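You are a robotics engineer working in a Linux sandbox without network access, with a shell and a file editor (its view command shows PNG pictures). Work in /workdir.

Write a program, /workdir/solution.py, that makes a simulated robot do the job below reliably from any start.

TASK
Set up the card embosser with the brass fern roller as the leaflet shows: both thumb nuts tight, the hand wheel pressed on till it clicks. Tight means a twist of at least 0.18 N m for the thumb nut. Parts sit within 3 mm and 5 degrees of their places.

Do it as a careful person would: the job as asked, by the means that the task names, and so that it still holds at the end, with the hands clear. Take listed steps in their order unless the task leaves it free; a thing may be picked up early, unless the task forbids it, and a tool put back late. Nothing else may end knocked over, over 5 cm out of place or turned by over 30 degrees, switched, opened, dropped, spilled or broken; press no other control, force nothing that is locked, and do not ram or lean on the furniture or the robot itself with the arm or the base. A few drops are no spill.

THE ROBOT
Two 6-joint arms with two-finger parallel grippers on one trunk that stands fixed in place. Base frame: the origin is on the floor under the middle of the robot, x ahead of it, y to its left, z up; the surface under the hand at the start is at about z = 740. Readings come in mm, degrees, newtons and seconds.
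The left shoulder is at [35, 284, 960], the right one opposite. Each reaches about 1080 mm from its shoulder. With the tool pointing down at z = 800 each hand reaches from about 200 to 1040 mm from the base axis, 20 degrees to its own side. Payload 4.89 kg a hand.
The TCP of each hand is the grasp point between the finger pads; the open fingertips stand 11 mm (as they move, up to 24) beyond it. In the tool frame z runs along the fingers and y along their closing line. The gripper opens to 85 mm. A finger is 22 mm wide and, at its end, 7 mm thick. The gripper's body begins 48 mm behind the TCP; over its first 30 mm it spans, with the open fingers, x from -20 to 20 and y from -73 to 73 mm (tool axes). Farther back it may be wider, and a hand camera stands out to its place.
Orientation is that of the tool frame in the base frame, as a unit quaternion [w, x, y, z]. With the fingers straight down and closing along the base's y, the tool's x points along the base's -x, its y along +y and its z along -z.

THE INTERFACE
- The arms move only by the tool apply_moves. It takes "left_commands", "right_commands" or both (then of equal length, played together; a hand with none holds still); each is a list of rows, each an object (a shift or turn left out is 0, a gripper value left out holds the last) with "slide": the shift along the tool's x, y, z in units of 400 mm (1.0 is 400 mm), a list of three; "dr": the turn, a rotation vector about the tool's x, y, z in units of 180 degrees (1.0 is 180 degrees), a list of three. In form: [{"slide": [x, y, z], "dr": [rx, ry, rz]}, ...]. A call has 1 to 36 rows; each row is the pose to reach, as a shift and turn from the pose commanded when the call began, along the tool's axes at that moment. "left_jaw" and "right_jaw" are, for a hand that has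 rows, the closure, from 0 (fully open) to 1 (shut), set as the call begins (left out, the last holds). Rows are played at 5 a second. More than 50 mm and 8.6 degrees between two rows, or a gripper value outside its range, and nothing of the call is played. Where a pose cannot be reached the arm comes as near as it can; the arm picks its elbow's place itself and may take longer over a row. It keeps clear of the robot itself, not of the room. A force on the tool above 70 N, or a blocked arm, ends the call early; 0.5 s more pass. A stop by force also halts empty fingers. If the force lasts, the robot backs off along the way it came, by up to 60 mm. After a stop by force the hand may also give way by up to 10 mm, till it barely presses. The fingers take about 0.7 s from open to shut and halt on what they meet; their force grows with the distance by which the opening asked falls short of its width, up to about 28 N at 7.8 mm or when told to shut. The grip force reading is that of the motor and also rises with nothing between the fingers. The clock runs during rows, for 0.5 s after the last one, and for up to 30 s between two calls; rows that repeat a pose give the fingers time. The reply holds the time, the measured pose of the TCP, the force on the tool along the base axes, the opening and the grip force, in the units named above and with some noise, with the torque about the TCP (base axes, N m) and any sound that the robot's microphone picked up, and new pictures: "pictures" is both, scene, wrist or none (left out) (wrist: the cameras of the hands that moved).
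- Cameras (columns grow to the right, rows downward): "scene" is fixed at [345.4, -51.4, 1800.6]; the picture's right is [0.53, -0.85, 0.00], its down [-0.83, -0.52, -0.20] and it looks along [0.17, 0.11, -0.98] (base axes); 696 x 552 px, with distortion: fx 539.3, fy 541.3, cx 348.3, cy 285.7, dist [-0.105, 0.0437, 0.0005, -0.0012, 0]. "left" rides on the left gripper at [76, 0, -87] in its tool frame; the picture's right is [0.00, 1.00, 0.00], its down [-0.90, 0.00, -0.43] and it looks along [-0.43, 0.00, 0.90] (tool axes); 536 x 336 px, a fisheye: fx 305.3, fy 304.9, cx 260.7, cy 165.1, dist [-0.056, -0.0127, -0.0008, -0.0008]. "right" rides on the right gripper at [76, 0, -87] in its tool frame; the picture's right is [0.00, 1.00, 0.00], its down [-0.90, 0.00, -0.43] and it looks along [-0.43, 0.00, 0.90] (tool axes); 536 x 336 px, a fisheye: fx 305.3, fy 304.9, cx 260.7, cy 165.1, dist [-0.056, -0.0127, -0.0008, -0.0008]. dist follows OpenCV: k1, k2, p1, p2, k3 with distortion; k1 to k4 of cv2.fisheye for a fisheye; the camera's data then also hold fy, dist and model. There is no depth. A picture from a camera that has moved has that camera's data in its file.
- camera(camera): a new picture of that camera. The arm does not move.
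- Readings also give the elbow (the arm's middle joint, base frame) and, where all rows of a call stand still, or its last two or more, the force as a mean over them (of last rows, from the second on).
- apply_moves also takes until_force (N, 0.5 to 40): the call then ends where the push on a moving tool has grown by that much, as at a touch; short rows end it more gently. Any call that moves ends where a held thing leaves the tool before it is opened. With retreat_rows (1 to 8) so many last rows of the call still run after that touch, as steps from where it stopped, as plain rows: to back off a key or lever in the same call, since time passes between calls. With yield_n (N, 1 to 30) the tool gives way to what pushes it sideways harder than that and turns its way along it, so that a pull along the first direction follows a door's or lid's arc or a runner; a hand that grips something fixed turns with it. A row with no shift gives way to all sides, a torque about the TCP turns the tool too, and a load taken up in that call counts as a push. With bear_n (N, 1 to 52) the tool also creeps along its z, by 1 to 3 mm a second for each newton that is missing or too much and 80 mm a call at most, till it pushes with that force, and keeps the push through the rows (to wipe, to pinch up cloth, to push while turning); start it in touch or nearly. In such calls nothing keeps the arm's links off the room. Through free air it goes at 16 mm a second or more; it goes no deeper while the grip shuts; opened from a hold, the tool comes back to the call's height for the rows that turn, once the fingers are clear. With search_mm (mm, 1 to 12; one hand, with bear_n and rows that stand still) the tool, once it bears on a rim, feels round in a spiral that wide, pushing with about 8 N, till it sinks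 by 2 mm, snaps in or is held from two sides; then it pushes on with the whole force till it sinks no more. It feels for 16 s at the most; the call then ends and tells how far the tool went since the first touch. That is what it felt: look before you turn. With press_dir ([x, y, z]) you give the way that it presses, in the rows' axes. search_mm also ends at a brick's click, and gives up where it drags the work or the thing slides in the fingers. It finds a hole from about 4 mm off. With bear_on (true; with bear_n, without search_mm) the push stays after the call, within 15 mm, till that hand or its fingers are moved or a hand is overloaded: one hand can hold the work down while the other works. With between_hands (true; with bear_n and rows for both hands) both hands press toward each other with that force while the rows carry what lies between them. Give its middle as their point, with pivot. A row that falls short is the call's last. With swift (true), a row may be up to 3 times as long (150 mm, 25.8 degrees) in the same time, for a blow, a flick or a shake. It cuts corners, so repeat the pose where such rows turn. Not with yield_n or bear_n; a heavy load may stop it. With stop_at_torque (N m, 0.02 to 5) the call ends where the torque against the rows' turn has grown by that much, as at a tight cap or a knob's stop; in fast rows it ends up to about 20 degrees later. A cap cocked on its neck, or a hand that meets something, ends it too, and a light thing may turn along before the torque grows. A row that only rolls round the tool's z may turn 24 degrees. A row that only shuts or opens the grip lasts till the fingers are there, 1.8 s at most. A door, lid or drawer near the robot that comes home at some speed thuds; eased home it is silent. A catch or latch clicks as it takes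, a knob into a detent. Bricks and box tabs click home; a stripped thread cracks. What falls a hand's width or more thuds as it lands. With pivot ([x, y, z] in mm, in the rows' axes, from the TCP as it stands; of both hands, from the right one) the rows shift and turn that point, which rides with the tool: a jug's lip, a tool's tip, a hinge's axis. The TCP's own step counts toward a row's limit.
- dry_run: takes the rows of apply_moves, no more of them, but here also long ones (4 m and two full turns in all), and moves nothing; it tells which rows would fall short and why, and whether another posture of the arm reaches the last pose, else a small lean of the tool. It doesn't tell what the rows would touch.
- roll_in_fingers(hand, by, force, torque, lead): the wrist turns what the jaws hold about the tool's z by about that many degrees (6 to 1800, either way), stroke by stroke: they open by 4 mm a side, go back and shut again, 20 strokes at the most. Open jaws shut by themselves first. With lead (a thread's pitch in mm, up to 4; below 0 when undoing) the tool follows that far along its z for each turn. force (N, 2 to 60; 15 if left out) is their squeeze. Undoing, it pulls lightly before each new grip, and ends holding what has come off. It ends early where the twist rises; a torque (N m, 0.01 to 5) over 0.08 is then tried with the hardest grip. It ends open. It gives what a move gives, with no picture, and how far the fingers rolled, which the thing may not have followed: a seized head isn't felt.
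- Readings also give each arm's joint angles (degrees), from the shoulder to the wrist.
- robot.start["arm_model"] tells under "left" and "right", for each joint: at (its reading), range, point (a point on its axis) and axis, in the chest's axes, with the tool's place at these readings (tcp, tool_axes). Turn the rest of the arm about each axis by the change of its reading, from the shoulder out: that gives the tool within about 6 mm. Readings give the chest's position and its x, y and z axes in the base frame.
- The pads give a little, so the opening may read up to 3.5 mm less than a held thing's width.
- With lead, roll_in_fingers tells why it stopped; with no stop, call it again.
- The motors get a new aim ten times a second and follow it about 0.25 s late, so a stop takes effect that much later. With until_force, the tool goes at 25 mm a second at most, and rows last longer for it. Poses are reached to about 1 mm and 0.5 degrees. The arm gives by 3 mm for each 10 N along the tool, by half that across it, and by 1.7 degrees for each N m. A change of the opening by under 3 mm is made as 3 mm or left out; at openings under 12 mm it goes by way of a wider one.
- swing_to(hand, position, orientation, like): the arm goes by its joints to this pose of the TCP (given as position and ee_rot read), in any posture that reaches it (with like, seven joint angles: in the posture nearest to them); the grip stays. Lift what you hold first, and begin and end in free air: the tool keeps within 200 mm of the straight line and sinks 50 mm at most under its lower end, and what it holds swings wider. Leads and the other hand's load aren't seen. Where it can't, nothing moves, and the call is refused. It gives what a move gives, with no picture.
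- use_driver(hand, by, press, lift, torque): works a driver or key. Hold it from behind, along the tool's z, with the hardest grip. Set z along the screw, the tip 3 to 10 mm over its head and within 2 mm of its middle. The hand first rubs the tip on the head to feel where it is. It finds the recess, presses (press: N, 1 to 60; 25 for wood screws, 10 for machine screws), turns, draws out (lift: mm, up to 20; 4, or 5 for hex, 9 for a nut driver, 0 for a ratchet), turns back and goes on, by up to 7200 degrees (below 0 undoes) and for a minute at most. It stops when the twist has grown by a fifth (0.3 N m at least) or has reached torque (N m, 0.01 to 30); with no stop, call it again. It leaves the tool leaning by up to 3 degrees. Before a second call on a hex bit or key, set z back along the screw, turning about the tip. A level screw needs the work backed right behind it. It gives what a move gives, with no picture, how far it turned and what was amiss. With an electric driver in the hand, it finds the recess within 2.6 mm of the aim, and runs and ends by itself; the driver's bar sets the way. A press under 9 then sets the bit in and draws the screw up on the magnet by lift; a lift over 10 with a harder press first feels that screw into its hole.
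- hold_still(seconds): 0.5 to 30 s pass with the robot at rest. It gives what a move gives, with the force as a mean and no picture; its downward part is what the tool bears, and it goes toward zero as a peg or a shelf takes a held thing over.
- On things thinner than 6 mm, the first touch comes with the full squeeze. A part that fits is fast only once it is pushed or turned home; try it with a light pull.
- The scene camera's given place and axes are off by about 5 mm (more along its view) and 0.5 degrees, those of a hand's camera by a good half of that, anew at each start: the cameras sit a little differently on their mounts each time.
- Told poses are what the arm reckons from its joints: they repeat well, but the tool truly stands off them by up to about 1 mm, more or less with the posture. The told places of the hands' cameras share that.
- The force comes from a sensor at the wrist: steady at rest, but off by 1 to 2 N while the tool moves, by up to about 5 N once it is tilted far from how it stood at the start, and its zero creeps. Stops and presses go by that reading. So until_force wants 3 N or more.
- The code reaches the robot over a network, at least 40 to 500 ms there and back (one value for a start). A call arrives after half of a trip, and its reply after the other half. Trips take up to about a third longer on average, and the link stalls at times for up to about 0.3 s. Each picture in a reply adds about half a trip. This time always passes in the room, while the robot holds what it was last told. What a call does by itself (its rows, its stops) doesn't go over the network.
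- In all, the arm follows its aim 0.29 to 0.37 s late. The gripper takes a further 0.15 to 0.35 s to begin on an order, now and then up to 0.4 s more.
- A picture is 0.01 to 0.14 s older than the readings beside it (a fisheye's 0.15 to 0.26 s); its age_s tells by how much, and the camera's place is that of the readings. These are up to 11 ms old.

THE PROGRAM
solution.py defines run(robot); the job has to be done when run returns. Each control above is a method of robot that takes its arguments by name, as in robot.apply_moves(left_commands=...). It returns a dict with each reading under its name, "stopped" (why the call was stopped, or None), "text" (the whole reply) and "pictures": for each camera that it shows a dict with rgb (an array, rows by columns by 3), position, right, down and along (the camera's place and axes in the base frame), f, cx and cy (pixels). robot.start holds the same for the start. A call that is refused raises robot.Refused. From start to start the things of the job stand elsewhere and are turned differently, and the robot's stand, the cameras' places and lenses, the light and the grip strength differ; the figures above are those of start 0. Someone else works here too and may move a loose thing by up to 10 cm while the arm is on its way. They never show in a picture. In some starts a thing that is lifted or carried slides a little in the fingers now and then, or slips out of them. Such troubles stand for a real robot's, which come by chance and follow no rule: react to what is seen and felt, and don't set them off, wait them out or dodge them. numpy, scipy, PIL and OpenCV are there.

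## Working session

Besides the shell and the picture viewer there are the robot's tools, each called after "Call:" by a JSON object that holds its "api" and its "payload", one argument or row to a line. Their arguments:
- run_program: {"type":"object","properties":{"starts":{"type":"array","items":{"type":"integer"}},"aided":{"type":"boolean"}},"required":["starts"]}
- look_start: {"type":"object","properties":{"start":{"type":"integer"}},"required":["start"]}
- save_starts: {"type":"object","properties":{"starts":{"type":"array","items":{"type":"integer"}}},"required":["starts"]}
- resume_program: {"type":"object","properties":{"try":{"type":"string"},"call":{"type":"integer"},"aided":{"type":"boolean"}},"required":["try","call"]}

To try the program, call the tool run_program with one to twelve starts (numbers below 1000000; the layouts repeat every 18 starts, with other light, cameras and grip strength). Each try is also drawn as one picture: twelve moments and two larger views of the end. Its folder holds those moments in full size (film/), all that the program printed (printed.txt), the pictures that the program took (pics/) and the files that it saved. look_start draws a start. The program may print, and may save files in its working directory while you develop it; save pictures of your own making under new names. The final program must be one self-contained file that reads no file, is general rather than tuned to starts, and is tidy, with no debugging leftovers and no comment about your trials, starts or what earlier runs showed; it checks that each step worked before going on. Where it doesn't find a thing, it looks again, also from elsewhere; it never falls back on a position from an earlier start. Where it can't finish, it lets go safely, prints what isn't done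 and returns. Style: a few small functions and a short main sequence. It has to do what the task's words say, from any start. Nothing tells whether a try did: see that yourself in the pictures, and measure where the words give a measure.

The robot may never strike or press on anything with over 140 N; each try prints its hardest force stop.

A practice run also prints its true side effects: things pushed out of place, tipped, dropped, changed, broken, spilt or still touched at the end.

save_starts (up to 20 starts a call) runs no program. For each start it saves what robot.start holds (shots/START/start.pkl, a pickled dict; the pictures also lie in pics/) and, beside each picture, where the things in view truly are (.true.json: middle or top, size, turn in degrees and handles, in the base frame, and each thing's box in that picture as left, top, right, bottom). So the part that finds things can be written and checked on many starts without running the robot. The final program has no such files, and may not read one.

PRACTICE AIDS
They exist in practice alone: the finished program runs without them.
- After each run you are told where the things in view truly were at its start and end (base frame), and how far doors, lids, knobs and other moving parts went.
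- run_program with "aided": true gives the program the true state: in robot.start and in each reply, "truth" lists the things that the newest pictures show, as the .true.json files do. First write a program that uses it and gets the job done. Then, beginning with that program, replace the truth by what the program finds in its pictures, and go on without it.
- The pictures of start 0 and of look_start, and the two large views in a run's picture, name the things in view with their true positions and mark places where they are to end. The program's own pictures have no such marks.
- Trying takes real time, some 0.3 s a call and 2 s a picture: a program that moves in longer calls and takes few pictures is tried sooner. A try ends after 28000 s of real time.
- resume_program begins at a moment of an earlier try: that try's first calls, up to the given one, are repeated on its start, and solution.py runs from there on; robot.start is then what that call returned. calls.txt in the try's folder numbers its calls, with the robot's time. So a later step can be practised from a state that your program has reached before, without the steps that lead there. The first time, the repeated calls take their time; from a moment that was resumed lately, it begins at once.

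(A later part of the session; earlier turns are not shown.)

View /tmp/m.png

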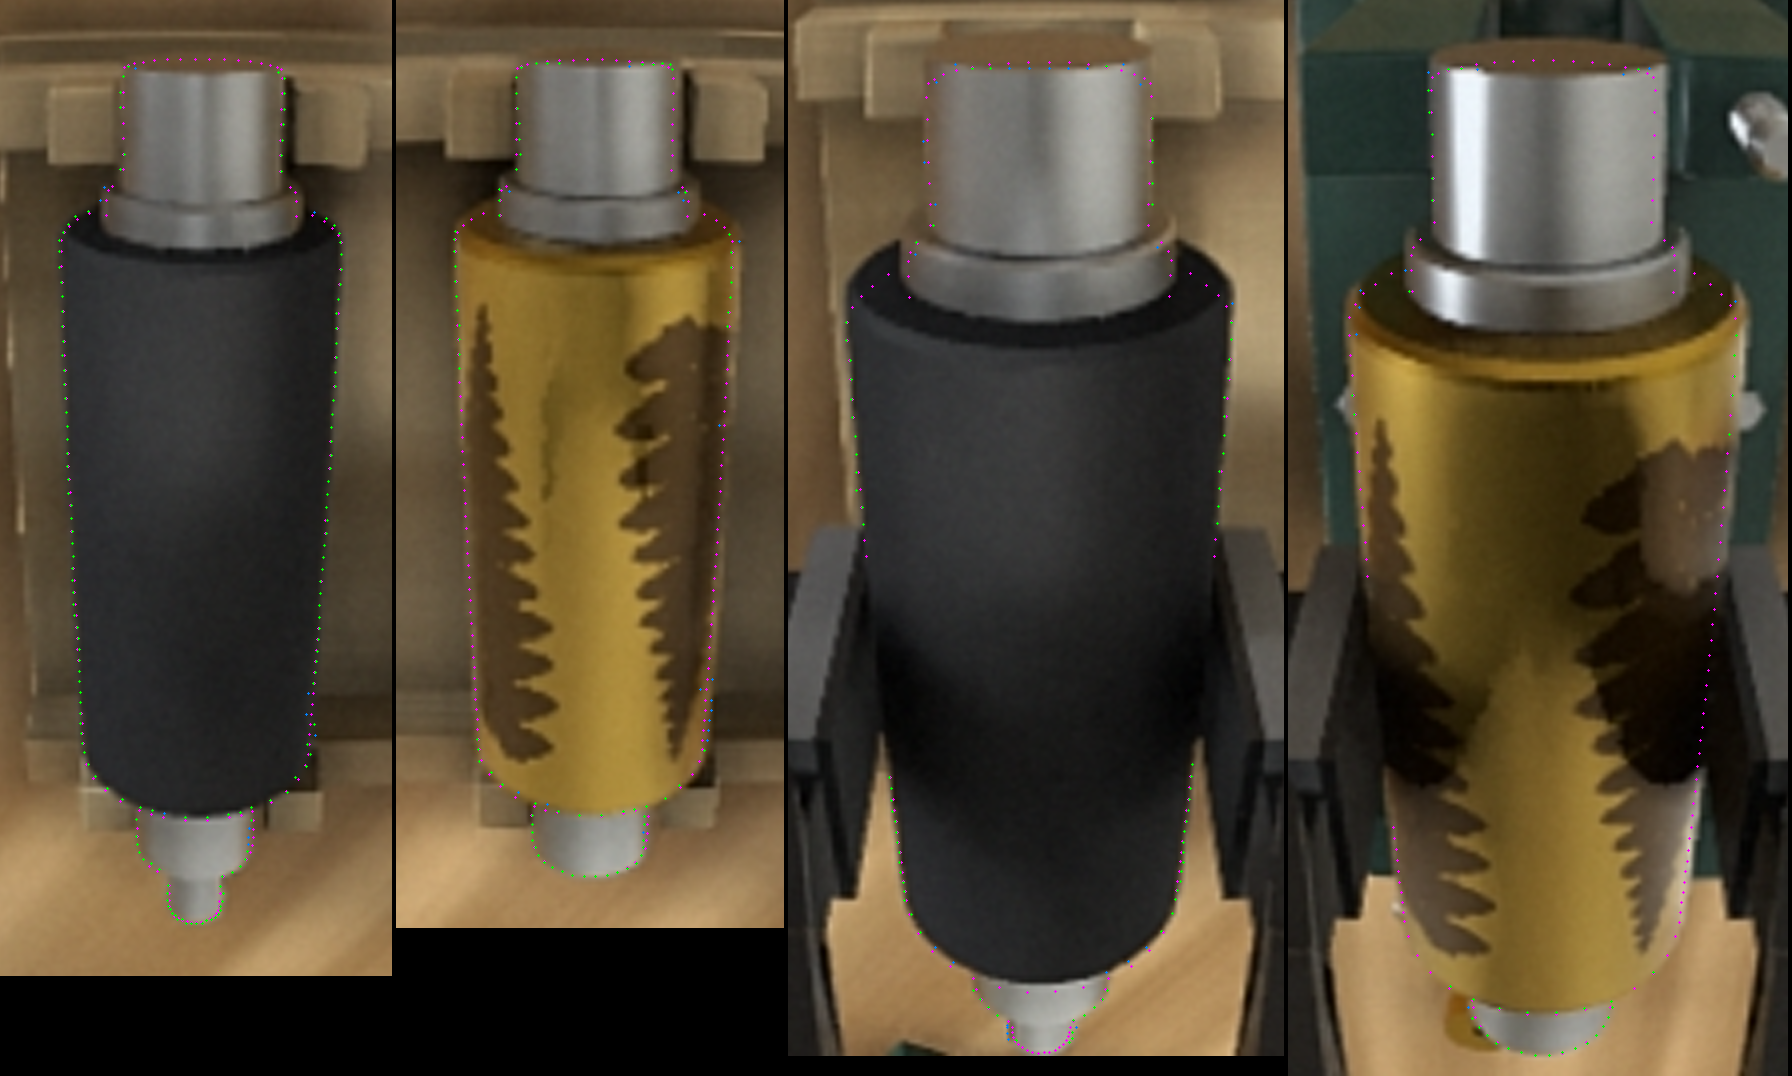

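```bash
cd /workdir; ls; wc -l src/*.py; cat src/a_geom.py src/b_parts.py
```

```text
__pycache__
build.sh
dev
exp.sh
pics
runs
shots
show_truth.py
solution.py
src
start0
  114 src/a_geom.py
  115 src/b_parts.py
  196 src/c_vision.py
  127 src/d_arm.py
  347 src/e_job.py
   50 src/z_dev.py
  949 total
"""Sets up the card embosser as its leaflet shows.

Parts are found by fitting their outlines in the hand cameras' pictures. Lengths are in mm, angles in
degrees, and a pose is a 4 x 4 matrix. Each part's axes are those it has in the finished embosser:
x away from the robot, y to the left along the rollers, z up.
"""
import copy
from collections import Counter
from dataclasses import dataclass, field
from functools import lru_cache
from itertools import islice, product

import cv2
import numpy as np
from numpy.linalg import inv, norm
from scipy.spatial import ConvexHull
from scipy.spatial.transform import Rotation


class Trouble(Exception):
    """A step did not work."""


# ---------------------------------------------------------------- geometry

def pose(shift=(0, 0, 0), turn=(0, 0, 0)):
    T = np.eye(4)
    T[:3, :3] = Rotation.from_rotvec(np.array(turn, float), degrees=True).as_matrix()
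    T[:3, 3] = shift
    return T


def about(axis, angle):
    return pose(turn=angle * np.eye(3)['xyz'.index(axis)])


def carry(T, points):
    return np.asarray(points, float) @ T[:3, :3].T + T[:3, 3]


def turn_of(T):
    return Rotation.from_matrix(T[:3, :3]).as_rotvec(degrees=True)


def apart(A, B):
    return norm(A[:3, 3] - B[:3, 3])


def raised(T, height):
    return pose((0, 0, height)) @ T


def backed(T, distance):
    return T @ pose((0, 0, -distance))


def box(x, y, z):
    return np.array(list(product(x, y, z)), float)


def drum(axis, radii, levels, middle=(0, 0), sides=32):
    a = np.arange(sides) * 2 * np.pi / sides
    rings = [np.insert(middle + r * np.c_[np.cos(a), np.sin(a)], 'xyz'.index(axis), h, axis=1)
             for r, h in zip(np.broadcast_to(radii, len(levels)), levels)]
    return np.vstack(rings)


class Solid:
    """A convex body. Its paint names the colour by which its outline is found."""

    def __init__(self, points, paint=None):
        self.points, self.paint = np.array(points, float), paint
        hull = ConvexHull(self.points)
        faces = hull.equations
        edges = np.array([(*np.delete(hull.simplices[i], k), i, j)
                          for i, others in enumerate(hull.neighbors) for k, j in enumerate(others)
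                          if j > i and faces[i, :3] @ faces[j, :3] < 0.9999])
        self.edges, self.edge_faces = edges[:, :2], faces[edges[:, 2:]]
        self.planes = np.unique(faces.round(6), axis=0)

    def at(self, T):
        moved, back = copy.copy(self), inv(T)
        moved.points = carry(T, self.points)
        moved.planes, moved.edge_faces = self.planes @ back, self.edge_faces @ back
        return moved

    def gap(self, points, most):
        """How far the nearest point is outside the body, counted up to the given most."""
        low, high = self.points.min(0) - most, self.points.max(0) + most
        near = points[((points > low) & (points < high)).all(1)]
        return (near @ self.planes[:, :3].T + self.planes[:, 3]).max(1).min(initial=most)

    def crossing(self, eye, points, grow=0.0):
        """Where the sight lines enter the body (1 is at the point), or infinity where they miss it."""
        start = self.planes[:, :3] @ eye + self.planes[:, 3] - grow
        slope = (points - eye) @ self.planes[:, :3].T
        t = -start / np.where(abs(slope) < 1e-9, 1e-9, slope)
        enter, leave = np.where(slope < 0, t, -np.inf).max(1), np.where(slope >= 0, t, np.inf).min(1)
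        return np.where((enter < leave) & (leave > 0), enter, np.inf)


def placed(solids, T):
    return [solid.at(T) for solid in solids]


def clearance(points, solids, most=20.0):
    return min((solid.gap(points, most) for solid in solids), default=most)


def skin(x, y, z, step=9):
    """Points all over a box."""
    grid = box(*[np.linspace(a, b, int(abs(b - a) / step) + 2) for a, b in (x, y, z)])
    return grid[((grid == grid.min(0)) | (grid == grid.max(0))).any(1)]


# ---------------------------------------------------------------- the embosser's parts

TABLE = 740
DOWN = about('y', 180)
SIDES = (1, -1)
POST = ((10.75, 11), (10.75, 111.7), (13.2, 114.1), (28.7, 114.1), (28.7, 11))
FOOT = ((28.7, 11), (28.7, 49.5), (37.8, 11))
FRAME = ([Solid(box((-49.6, 49.6), (-74.6, 74.6), (0, 11)), 'green')]
         + [Solid(box((-10.75, 10.75), (v * 48.3, v * 61.8), (11, 34)), 'green') for v in SIDES]
         + [Solid([(u * x, v * y, z) for x, z in shape for y in (48.3, 61.8)], 'green')
            for shape, u, v in product((POST, FOOT), SIDES, SIDES)]
         + [Solid(drum('z', 4.3, (11, 13.8), (u * 40.1, v * 30.2), 12), 'bolt') for u, v in product(SIDES, SIDES)]
         + [Solid(drum('z', 3, (114, 127.3), (v * 20, v * 55), 12), 'bolt') for v in SIDES])
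LEAFLET = [Solid([(x, y, z) for x, z in ((0, 4), (149, 266), (153, 264), (4, 2)) for y in (-210, 210)], 'steel')]
LEAFLET_BULK = [Solid([(x, y, z) for x, z in ((-2, 0), (149, 268), (175, 255), (28, 0)) for y in (-210, 210)]),
                Solid(box((0, 193), (-210, 210), (0, 4))), Solid(box((60, 193), (-150, 150), (0, 105)))]
# The bench that the frame is bolted to, in the frame's axes, and the wall behind it.
BENCH = np.array([(-200, -450), (300, 450)])
WALL = Solid(box((311, 700), (-900, 900), (-100, 900)))
ASSEMBLED = Solid(box((-33, 33), (-68, 68), (0, 144)))
CRADLE = [Solid(box((-102, 102), (v * 49, v * 64), (-32, 3))) for v in SIDES] + [
    Solid(drum('y', 18, (-63, 63), (72, 0), 12))]
CHOCK = [Solid(box((u * 21, u * 33), (-23, 23), (-32, -20))) for u in SIDES]


def fingertip(width):
    """How far the fingertips stand beyond the TCP at this opening."""
    return np.sqrt(57.15 ** 2 - (width / 2 - 5.3) ** 2) - 32.4


@dataclass(eq=False)
class Grip:
    tool: np.ndarray    # the TCP in the part's axes
    width: float
    cost: float
    final: bool         # the part can be fitted with this grip, not only moved


def grip(point, floor, width, yaw, lean=0, spin=0, final=True, cost=0):
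    """Fingers over the point, their tips down to the floor; spin turns the grip about the part's y."""
    depth = (point[2] - floor - 11 * abs(np.sin(np.radians(lean)))) / np.cos(np.radians(lean))
    tool = about('y', spin) @ pose(point) @ about('z', yaw) @ about('y', -lean) @ DOWN
    return Grip(backed(tool, fingertip(width) - depth), width, cost + abs(lean) + abs(spin), final)


@dataclass(eq=False)
class Kind:
    name: str
    paint: str
    solids: list
    rest: float         # height of its origin over the table where it is laid out
    yaws: tuple         # its distinct headings
    grips: list
    turns: list         # turns that leave it the same in its seat
    skin: np.ndarray = field(init=False)

    def __post_init__(self):
        corners = np.vstack([solid.points for solid in self.solids])
        self.skin = skin(*zip(corners.min(0), corners.max(0)))


def roller(paint):
    return [Solid(drum('y', (17, 17.9, 17.9, 17), (-42.1, -41.2, 41.2, 42.1)), paint),
            Solid(drum('y', 12, (-47, 47)), 'steel'), Solid(drum('y', 9.8, (-63, 63)), 'steel')]


LEANS = (0, 10, 20, 30, 40, 50, -10, -20, -30)
SPINS = [about('y', a) for a in (0, -8, -16, -24, 8)]
HALF_TURNS = [about('z', 0), about('z', 180)]
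ROLLER_GRIPS = [grip((0, 0, 0), -9, 36, yaw, spin=spin) for yaw in (90, -90) for spin in (0, -8, 8, -16)]
RUBBER = Kind('rubber roller', 'black', roller('black') + [Solid(drum('y', 4.5, (-79.5, 0)), 'steel')],
              32, tuple(range(0, 360, 10)), ROLLER_GRIPS, SPINS)
FERN = Kind('fern roller', 'brass', roller('brass'), 32, tuple(range(-90, 90, 10)), ROLLER_GRIPS, SPINS)
BLOCK = Kind('pressure block', 'red',
             [Solid(box((-9.8, 9.8), (-7.6, 7.6), (0.5, 23.7)), 'red')]
             + [Solid(box((-14.8, 14.8), (v * 7.6, v * 10.6), (4.1, 23.7)), 'red') for v in SIDES],
             0, tuple(range(-90, 90, 10)),
             [grip((0, 0, 19), 10.5, 21, yaw, lean, final=abs(lean) <= 20) for yaw in (0, 180) for lean in LEANS]
             + [grip((0, 0, 15), 4, 30, yaw, lean, final=False, cost=5) for yaw in (90, -90) for lean in LEANS],
             HALF_TURNS)
BRIDGE = Kind('bridge plate', 'steel',
              [Solid(box((-29.1, 29.1), (-66, 66), (7.9, 8)), 'steel'), Solid(box((-6.7, 6.7), (-27.4, 27.4), (8, 29)), 'dark')]
              + [Solid(drum('z', 3.75, (8.5, 8.51), (v * 20, v * 55), 12)) for v in SIDES],
              0, tuple(range(-90, 90, 10)),
              [grip((0, 0, 22), 11, 14, yaw, lean, final=abs(lean) <= 20) for yaw in (90, -90) for lean in LEANS]
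              + [grip((0, 0, 22), 11, 56, yaw, lean, final=False, cost=10) for yaw in (0, 180) for lean in LEANS],
              HALF_TURNS)
NUT = Kind('thumb nut', 'yellow',
           [Solid(drum('z', 12.9, (4.9, 15)), 'yellow'), Solid(drum('z', 7, (0, 4.9), sides=12)),
            Solid(drum('z', 3.1, (15.5, 15.51), sides=16), 'dark')], 0, (0,),
           [grip((0, 0, 10), 3.5 if lean == 0 else 2, 26, yaw, lean, final=lean == 0, cost=abs(yaw) / 20)
            for yaw in range(-120, 121, 15) for lean in LEANS[:6]],
           [about('z', a) for a in range(0, 360, 15)])
WHEEL = Kind('hand wheel', 'red',
             [Solid(drum('y', (22.8, 25.7, 25.7), (-11, -8.1, 11)), 'red'),
              Solid(drum('y', 9.5, (-11.6, -11.5), sides=16), 'yellow')], 32, tuple(range(0, 360, 10)),
             [grip((0, -3, 0), -11, 52, yaw, lean * np.sign(yaw), spin, cost=-25 * (yaw > 0) + 2 * abs(lean - 30))
              for yaw in (90, -90) for lean in (20, 30, 40) for spin in (0, -10, -20, -30, 10, 20)]
             + [grip((0, 0, 0), 4, 22, yaw, 0, spin, final=False) for yaw in (0, 180) for spin in range(-50, 51, 10)],
             [about('y', a) for a in range(-40, 41, 10)])
KINDS = (RUBBER, FERN, BLOCK, BRIDGE, NUT, WHEEL)

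# The leaflet's steps: each part and its seat in the frame's axes.
STEPS = ([(RUBBER, pose((0, 0, 44))), (FERN, pose((0, 0, 80)))]
         + [(BLOCK, pose((0, v * 55, 90))) for v in SIDES] + [(BRIDGE, pose((0, 0, 114)))]
         + [(NUT, pose((v * 20, v * 55, 122))) for v in SIDES] + [(WHEEL, pose((0, -75, 44)))])


@dataclass(eq=False)
class Part:
    kind: Kind
    at: np.ndarray
    score: float = 1.0
```

```bash
cd /workdir; cat src/c_vision.py src/d_arm.py
```

```text
# ---------------------------------------------------------------- seeing

class View:
    """A hand camera's picture. Its mount corrects the camera's told place."""

    def __init__(self, picture, mount):
        self.lens, self.mount = picture, mount
        self.image = cv2.GaussianBlur(picture['rgb'].astype(np.float32), (0, 0), 0.6)
        axes = Rotation.from_matrix(np.array([picture[k] for k in ('right', 'down', 'along')]).T)
        self.told = pose(picture['position'], axes.as_rotvec(degrees=True))

    @property
    def at(self):
        return self.told @ self.mount

    def pixels(self, points):
        """Where points, given in the camera's axes, show in the picture."""
        lens, r = self.lens, np.hypot(points[:, 0], points[:, 1]) + 1e-9
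        angle = np.minimum(np.arctan2(r, points[:, 2]), 1.4)
        scale = angle * np.polyval([*lens['dist'][::-1], 1], angle ** 2) / r
        return (lens['cx'], lens['cy']) + points[:, :2] * scale[:, None] * (lens['f'], lens['fy'])

    def on_level(self, pixel, height):
        """The point at this height that a pixel shows."""
        lens = self.lens
        K = np.array([[lens['f'], 0, lens['cx']], [0, lens['fy'], lens['cy']], [0, 0, 1]])
        flat = cv2.fisheye.undistortPoints(np.array([[pixel]], float), K, np.array(lens['dist'], float))[0, 0]
        ray = self.at[:3, :3] @ (*flat, 1)
        return self.at[:3, 3] + ray * (height - self.at[2, 3]) / min(ray[2], -1e-3)

    def inside(self, pixels):
        return ((pixels > 3) & (pixels < np.array(self.image.shape[1::-1]) - 4)).all(1)


def likeness(rgb, paint):
    """From 0 to 1: how much the colours look like this paint rather than like the bench's wood."""
    log = np.log(rgb + 6)
    red, blue, light = log[..., 0] - log[..., 1], log[..., 2] - log[..., 1], log.mean(-1)
    grey = np.minimum((blue - red + 0.45) / 0.25, (red + 0.3) / 0.15)
    green = np.minimum((-red - 0.1) / 0.25, (0.15 - blue) / 0.1)
    return np.clip({
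        'red': (red - 0.5) / 0.35,
        'yellow': (-blue - red - 0.3) / 0.5,
        'brass': (-blue - red - 0.26) / 0.2,
        'steel': grey,
        'bolt': grey,
        'black': np.minimum(grey, (4.75 - light) / 0.4),
        'dark': (4.8 - light) / 1.0,
        'pure green': green,
        'green': np.maximum(green, np.minimum((0.2 - red) / 0.12, (4.7 - light) / 0.4)),
    }[paint], 0, 1)


def outline(solids, eye, blockers):
    """Points on the visible outline of each painted solid, with the way along it and the way inward."""
    for solid in solids:
        facing = solid.edge_faces[..., :3] @ eye + solid.edge_faces[..., 3] > 0
        ends = solid.points[solid.edges[facing[:, 0] != facing[:, 1]]]
        if solid.paint is None or not len(ends):
            continue
        counts = np.maximum(1, (norm(ends[:, 1] - ends[:, 0], axis=1) / 2).astype(int))
        share = np.concatenate([(np.arange(n) + 0.5) / n for n in counts])[:, None]
        first, last = np.repeat(ends, counts, axis=0).transpose(1, 0, 2)
        points = first + share * (last - first)
        shows = np.ones(len(points), bool)
        for other in solids:
            if other is not solid:
                shows &= other.crossing(eye, points, 0.4) > (1e9 if other.paint == solid.paint else 1)
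        for other in blockers:
            shows &= other.crossing(eye, points, 1.0) > 1
        if shows.any():
            yield solid.paint, points[shows], (last - first)[shows], (solid.points.mean(0) - points)[shows]


def edges_near(view, solids, T, reach, blockers):
    """For the model at T in the camera's axes: outline points, the picture's edge near each, its normal,
    and how many outline points lie in the picture."""
    steps = np.arange(-reach - 2, reach + 2.1, 0.5)
    found, total = [(np.zeros((0, 3)), np.zeros((0, 2)), np.zeros((0, 2)))], 0
    for paint, points, along, inward in outline(solids, inv(T)[:3, 3], blockers):
        here, ahead, within = (view.pixels(carry(T, points + 0.01 * way)) for way in (0, along, inward))
        normal = (ahead - here)[:, ::-1] * (1, -1)
        normal *= (np.sign(((here - within) * normal).sum(1)) / (norm(normal, axis=1) + 1e-12))[:, None]
        line = (here[:, None] + steps[:, None] * normal[:, None]).astype(np.float32)
        colours = cv2.remap(view.image, line, None, cv2.INTER_LINEAR, borderMode=cv2.BORDER_REPLICATE)
        like = likeness(colours, paint)
        leaves = np.clip(like[:, :-8] - like[:, 8:], 0, 1)
        slope = norm(colours[:, 5:-3] - colours[:, 3:-5], axis=2)
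        before, peak, after = slope[:, :-2], slope[:, 1:-1], slope[:, 2:]
        merit = peak * leaves[:, 1:-1] * ((peak >= before) & (peak >= after) & (peak > 5) & (leaves[:, 1:-1] > 0.25))
        best = np.arange(len(points)), merit.argmax(1)
        bend = np.minimum(before[best] - 2 * peak[best] + after[best], -1e-6)
        offset = steps[best[1] + 5] + 0.25 * np.clip((before[best] - after[best]) / bend, -1, 1)
        good = (merit[best] > 0) & view.inside(here)
        found.append((points[good], (here + offset[:, None] * normal)[good], normal[good]))
        total += view.inside(here).sum()
    return (*(np.concatenate(column) for column in zip(*found)), total)


def fit(views, solids, T, spread, reaches=(6, 3, 2), blockers=(), mount_spread=(0,) * 6):
    """Moves the model from T till its outline lies on the pictures' edges. The spreads say how far each
    shift and turn, of the model and of the camera's mount, is expected to be off. Gives the pose and the
    share of the outline that was matched."""
    scale = np.array([*spread, *mount_spread], float)
    free = np.flatnonzero(scale)
    blockers = placed(blockers, inv(T))

    def unpack(x):
        change = np.zeros(12)
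        change[free] = x * scale[free]
        return T @ pose(change[:3], change[3:6]), pose(change[6:9], change[9:])

    def misses(x):
        model, mount = unpack(x)
        return np.concatenate([((view.pixels(carry(inv(view.at @ mount) @ model, points)) - edge) * normal).sum(1)
                               for view, (points, edge, normal, _) in zip(views, matches)])

    x = np.zeros(len(free))
    for reach in reaches:
        model, mount = unpack(x)
        matches = [edges_near(view, solids, inv(view.at @ mount) @ model, reach, blockers) for view in views]
        for tolerance in reach * np.array([1, 0.5, 0.3, 0.2, 0.2]):
            miss = misses(x)
            slopes = np.array([(misses(x + 1e-3 * unit) - miss) / 1e-3 for unit in np.eye(len(x))])
            weight = 400 * len(views) / max(len(miss), 40) / (1 + (miss / tolerance) ** 2)
            x -= np.linalg.solve(slopes * weight @ slopes.T + np.eye(len(x)), slopes * weight @ miss + x)
    score = (abs(misses(x)) < 1).sum() / max(sum(match[3] for match in matches), 20)
    model, mount = unpack(x)
    if any(mount_spread):
        views[0].mount[:] = views[0].mount @ mount
    return model, score


def blobs(view, paint):
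    """The convex outlines of the picture's patches of this paint."""
    mask = (likeness(view.image, paint) > 0.5).astype(np.uint8)
    if paint == 'brass':
        mask = cv2.morphologyEx(mask, cv2.MORPH_CLOSE, np.ones((7, 7), np.uint8))
    mask = cv2.morphologyEx(mask, cv2.MORPH_OPEN, np.ones((3, 3), np.uint8))
    contours = cv2.findContours(mask, cv2.RETR_EXTERNAL, cv2.CHAIN_APPROX_NONE)[0]
    return [cv2.convexHull(c).astype(np.float32) for c in contours if cv2.contourArea(c) > 30]


def middle(polygon):
    m = cv2.moments(polygon)
    return np.array([m['m10'], m['m01']]) / max(m['m00'], 1e-9)


def lay_on(view, blob, corners, T):
    """Shifts a body level from T so that it shows over the blob. Gives its pose and the overlap."""
    height = carry(T, corners)[:, 2].mean()
    goal = view.on_level(middle(blob), height)
    T = pose((*(goal - T[:3, 3])[:2], 0)) @ T
    for again in (True, False):
        shape = cv2.convexHull(view.pixels(carry(inv(view.at) @ T, corners)).astype(np.float32))
        if again:
            T = pose(goal - view.on_level(middle(shape), height)) @ T
    both = cv2.intersectConvexConvex(shape, blob)[0]
    return T, both / max(cv2.contourArea(shape) + cv2.contourArea(blob) - both, 1)


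def guesses(view, blob, solids, poses, count=3):
    """The likeliest of these poses for the body that a blob shows, with their overlaps."""
    corners = np.vstack([solid.points for solid in solids])
    if lay_on(view, blob, corners, poses[0])[1] < 0.2:
        return []
    return sorted((lay_on(view, blob, corners, T) for T in poses), key=lambda guess: -guess[1])[:count]


ON_TABLE = (10, 10, 0.7, 0, 0, 10)


def spot(view, on_bench):
    """The loose parts that a picture shows: for each patch of paint the kind and pose that fit it best."""
    parts = []
    for kind in KINDS:
        body = [solid for solid in kind.solids if solid.paint == kind.paint]
        poses = [pose((0, 0, TABLE + kind.rest), (0, 0, yaw)) for yaw in kind.yaws]
        for blob in blobs(view, kind.paint):
            if on_bench(view, view.on_level(middle(blob), TABLE + 15)):
                for T, overlap in guesses(view, blob, body, poses, 6):
                    if overlap > 0.55:
                        T, score = fit([view], kind.solids, T, ON_TABLE, (4, 2))
                        parts.append(Part(kind, T, score * overlap))
    return distinct([part for part in parts if part.score > 0.3])


def distinct(parts):
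    """Of parts that are said to lie in one place, the best seen one."""
    kept = []
    for part in sorted(parts, key=lambda part: -part.score):
        if all(norm((part.at - other.at)[:2, 3]) > 22 for other in kept):
            kept.append(part)
    return kept


# ---------------------------------------------------------------- the arms

REACH = 810         # upper arm and forearm, a little short of straight
CAMERA = pose((76, 0, -87), (0, -25.5, 0))
BALL = np.array([p / norm(p) for p in box(*[(-1, 0, 1)] * 3) if p.any()])


@lru_cache
def hand_skin(width):
    """Points all over the gripper at this opening, in the tool's axes."""
    tip, half = fingertip(width), width / 2
    boxes = [((-20, 20), (-60 - half / 3, 60 + half / 3), (-96, -50)), ((-56, -30), (-19, 19), (-123, -85)),
             ((62, 97), (-14, 14), (-118, -85))]
    for s in SIDES:
        boxes += [((-11, 11), (s * half, s * (half + 7.5)), (tip - 38, tip)),
                  ((-9, 9), (s * (half + 7), s * (half + 14)), (tip - 40, tip - 6)),
                  ((-17, 17), (s * half, s * (half + 32)), (tip - 70, tip - 43))]
    return np.vstack([skin(*b) for b in boxes] + [drum('z', 38, range(-200, -100, 12), sides=16)])


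def aimed(place, yaw=0, lean=0):
    """A tool pose that points down, turned by yaw and then leaning ahead."""
    return pose(place) @ about('z', yaw) @ about('y', -lean) @ DOWN


def tilt_and_yaw(T):
    """The tool's orientation as a tilt (a level rotation vector) after a yaw."""
    axis = np.cross((0, 0, -1), T[:3, 2])
    tilt = axis / (norm(axis) + 1e-12) * np.degrees(np.arccos(np.clip(-T[2, 2], -1, 1)))
    return np.r_[tilt, turn_of(pose(turn=-tilt) @ T @ DOWN)[2]]


def line(A, B, step=40):
    """Poses from A to B that are one row apart. The wrist unwinds rather than pass through its limit."""
    a, b = (np.r_[T[:3, 3], tilt_and_yaw(T)] for T in (A, B))
    count = int(max(norm((b - a)[:3]) / step, (norm((b - a)[3:6]) + abs(b - a)[6]) / 7.5)) + 1
    return [pose(x[:3], x[3:6]) @ about('z', x[6]) @ DOWN for x in np.linspace(a, b, count + 1)[1:]]


class Hand:
    def __init__(self, robot, name):
        self.robot, self.name, self.side = robot, name, 1 if name == 'left' else -1
        self.base = np.add(robot.start['chest position'], robot.start['arm_model'][name]['point'][0])
        self.home = aimed((440, self.side * 470, 1060))
        self.mount = np.eye(4)      # the camera's true place in its told axes
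        self.frame = None           # the embosser's frame as this hand reckons it
        self.load = self.hold = None
        self.read(robot.start)

    def read(self, reply):
        w, *xyz = reply[self.name + '_ee_rot']
        self.at = pose(reply[self.name + '_position'], Rotation.from_quat([*xyz, w]).as_rotvec(degrees=True))
        self.width = reply[self.name + '_gripper_width']
        self.force = np.array(reply[self.name + '_force'])
        self.torque = np.array(reply[self.name + '_ft_torque'])
        self.reply = reply
        return reply

    def wrist(self, T):
        """The wrist's three joints at a tool pose, outermost first, and the way the arm heads."""
        outer = T[:3, 3] - 242 * T[:3, 2]
        x, y = (outer - self.base)[:2]
        heading = np.arctan2(y, x) + self.side * np.arcsin(min(134 / np.hypot(x, y), 1))
        across = np.array([-np.sin(heading), np.cos(heading), 0])
        ahead = np.cross(T[:3, 2], across)
        second = outer - 100 * ahead / norm(ahead)
        return np.array([outer, second, second + self.side * 134 * across]), np.degrees(heading)

    def stretch(self, T):
        """How far the arm has to stretch for a tool pose; infinite if the wrist can't turn that far."""
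        joints, heading = self.wrist(T)
        yaw = tilt_and_yaw(T)[3]
        return norm(joints[2] - self.base) if abs(yaw - heading) < 160 and abs(yaw) < 165 else np.inf

    def room(self, T, width, obstacles, load=np.zeros((0, 3))):
        """How much room the hand, its wrist and its load have at a tool pose."""
        joints = (self.wrist(T)[0][:, None] + 64 * BALL).reshape(-1, 3)
        points = np.vstack([carry(T, hand_skin(round(width))), joints])
        above = points[:, 2].min() - TABLE + 4
        return min(clearance(np.vstack([points, carry(T, load)]), obstacles), above)

    def play(self, poses, width=None, **options):
        """Moves through the poses, and stops early where the robot does."""
        if width is not None:
            options[self.name + '_jaw'] = float(np.clip((84.8 - width) / 84.8, 0, 1))
        for first in range(0, len(poses), 36):
            steps = [inv(self.at) @ T for T in poses[first:first + 36]]
            rows = [{'slide': list(T[:3, 3] / 400), 'dr': list(turn_of(T) / 180)} for T in steps]
            if self.read(self.robot.apply_moves(**{self.name + '_commands': rows}, **options))['stopped']:
                log('   stopped:', self.reply['stopped'][:150])  #DEV
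                break
        return self.reply

    def go(self, goal, step=40, **options):
        return self.play(line(self.at, goal, step) + [goal], **options)

    def set_fingers(self, width):
        self.play([self.at] * 5, width)

    def look(self):
        return View(self.robot.camera(camera=self.name)['pictures'][self.name], self.mount)

    def drawn_in(self, T):
        """The pose, moved toward the shoulder as far as is needed to reach it with ease."""
        inward = np.r_[(self.base - T[:3, 3])[:2], 0]
        for _ in range(40):
            if not REACH - 15 < self.stretch(T) < np.inf:
                break
            T = pose(10 * inward / norm(inward)) @ T
        return T

    def route(self, goal, width, obstacles):
        """The lowest way to the goal that keeps clear of the obstacles."""
        load = carry(self.hold, self.load.kind.skin) if self.load else np.zeros((0, 3))
        needed = min(15, *(self.room(T, width, obstacles, load) - 1 for T in (self.at, goal)))
        for lift, pull in [(None, 0)] + sorted(product((0, 40, 80, 140, 220), (0, 60, 140, 240)), key=sum):
            stops = [self.at, goal]
            if lift is not None:
                level = max(self.at[2, 3], goal[2, 3]) + lift
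                stops[1:1] = [self.drawn_in(pose((-pull, 0, level - T[2, 3])) @ T) for T in stops]
            legs = [(A, B) for A, B in zip(stops, stops[1:]) if not np.allclose(A, B)]
            if all(self.stretch(T) < REACH + 4 and self.room(T, width, obstacles, load) >= needed
                   for A, B in legs for T in line(A, B, 15)):
                return [T for A, B in legs for T in line(A, B)] + [goal]
        raise Trouble(f'the {self.name} hand has no clear way')
```

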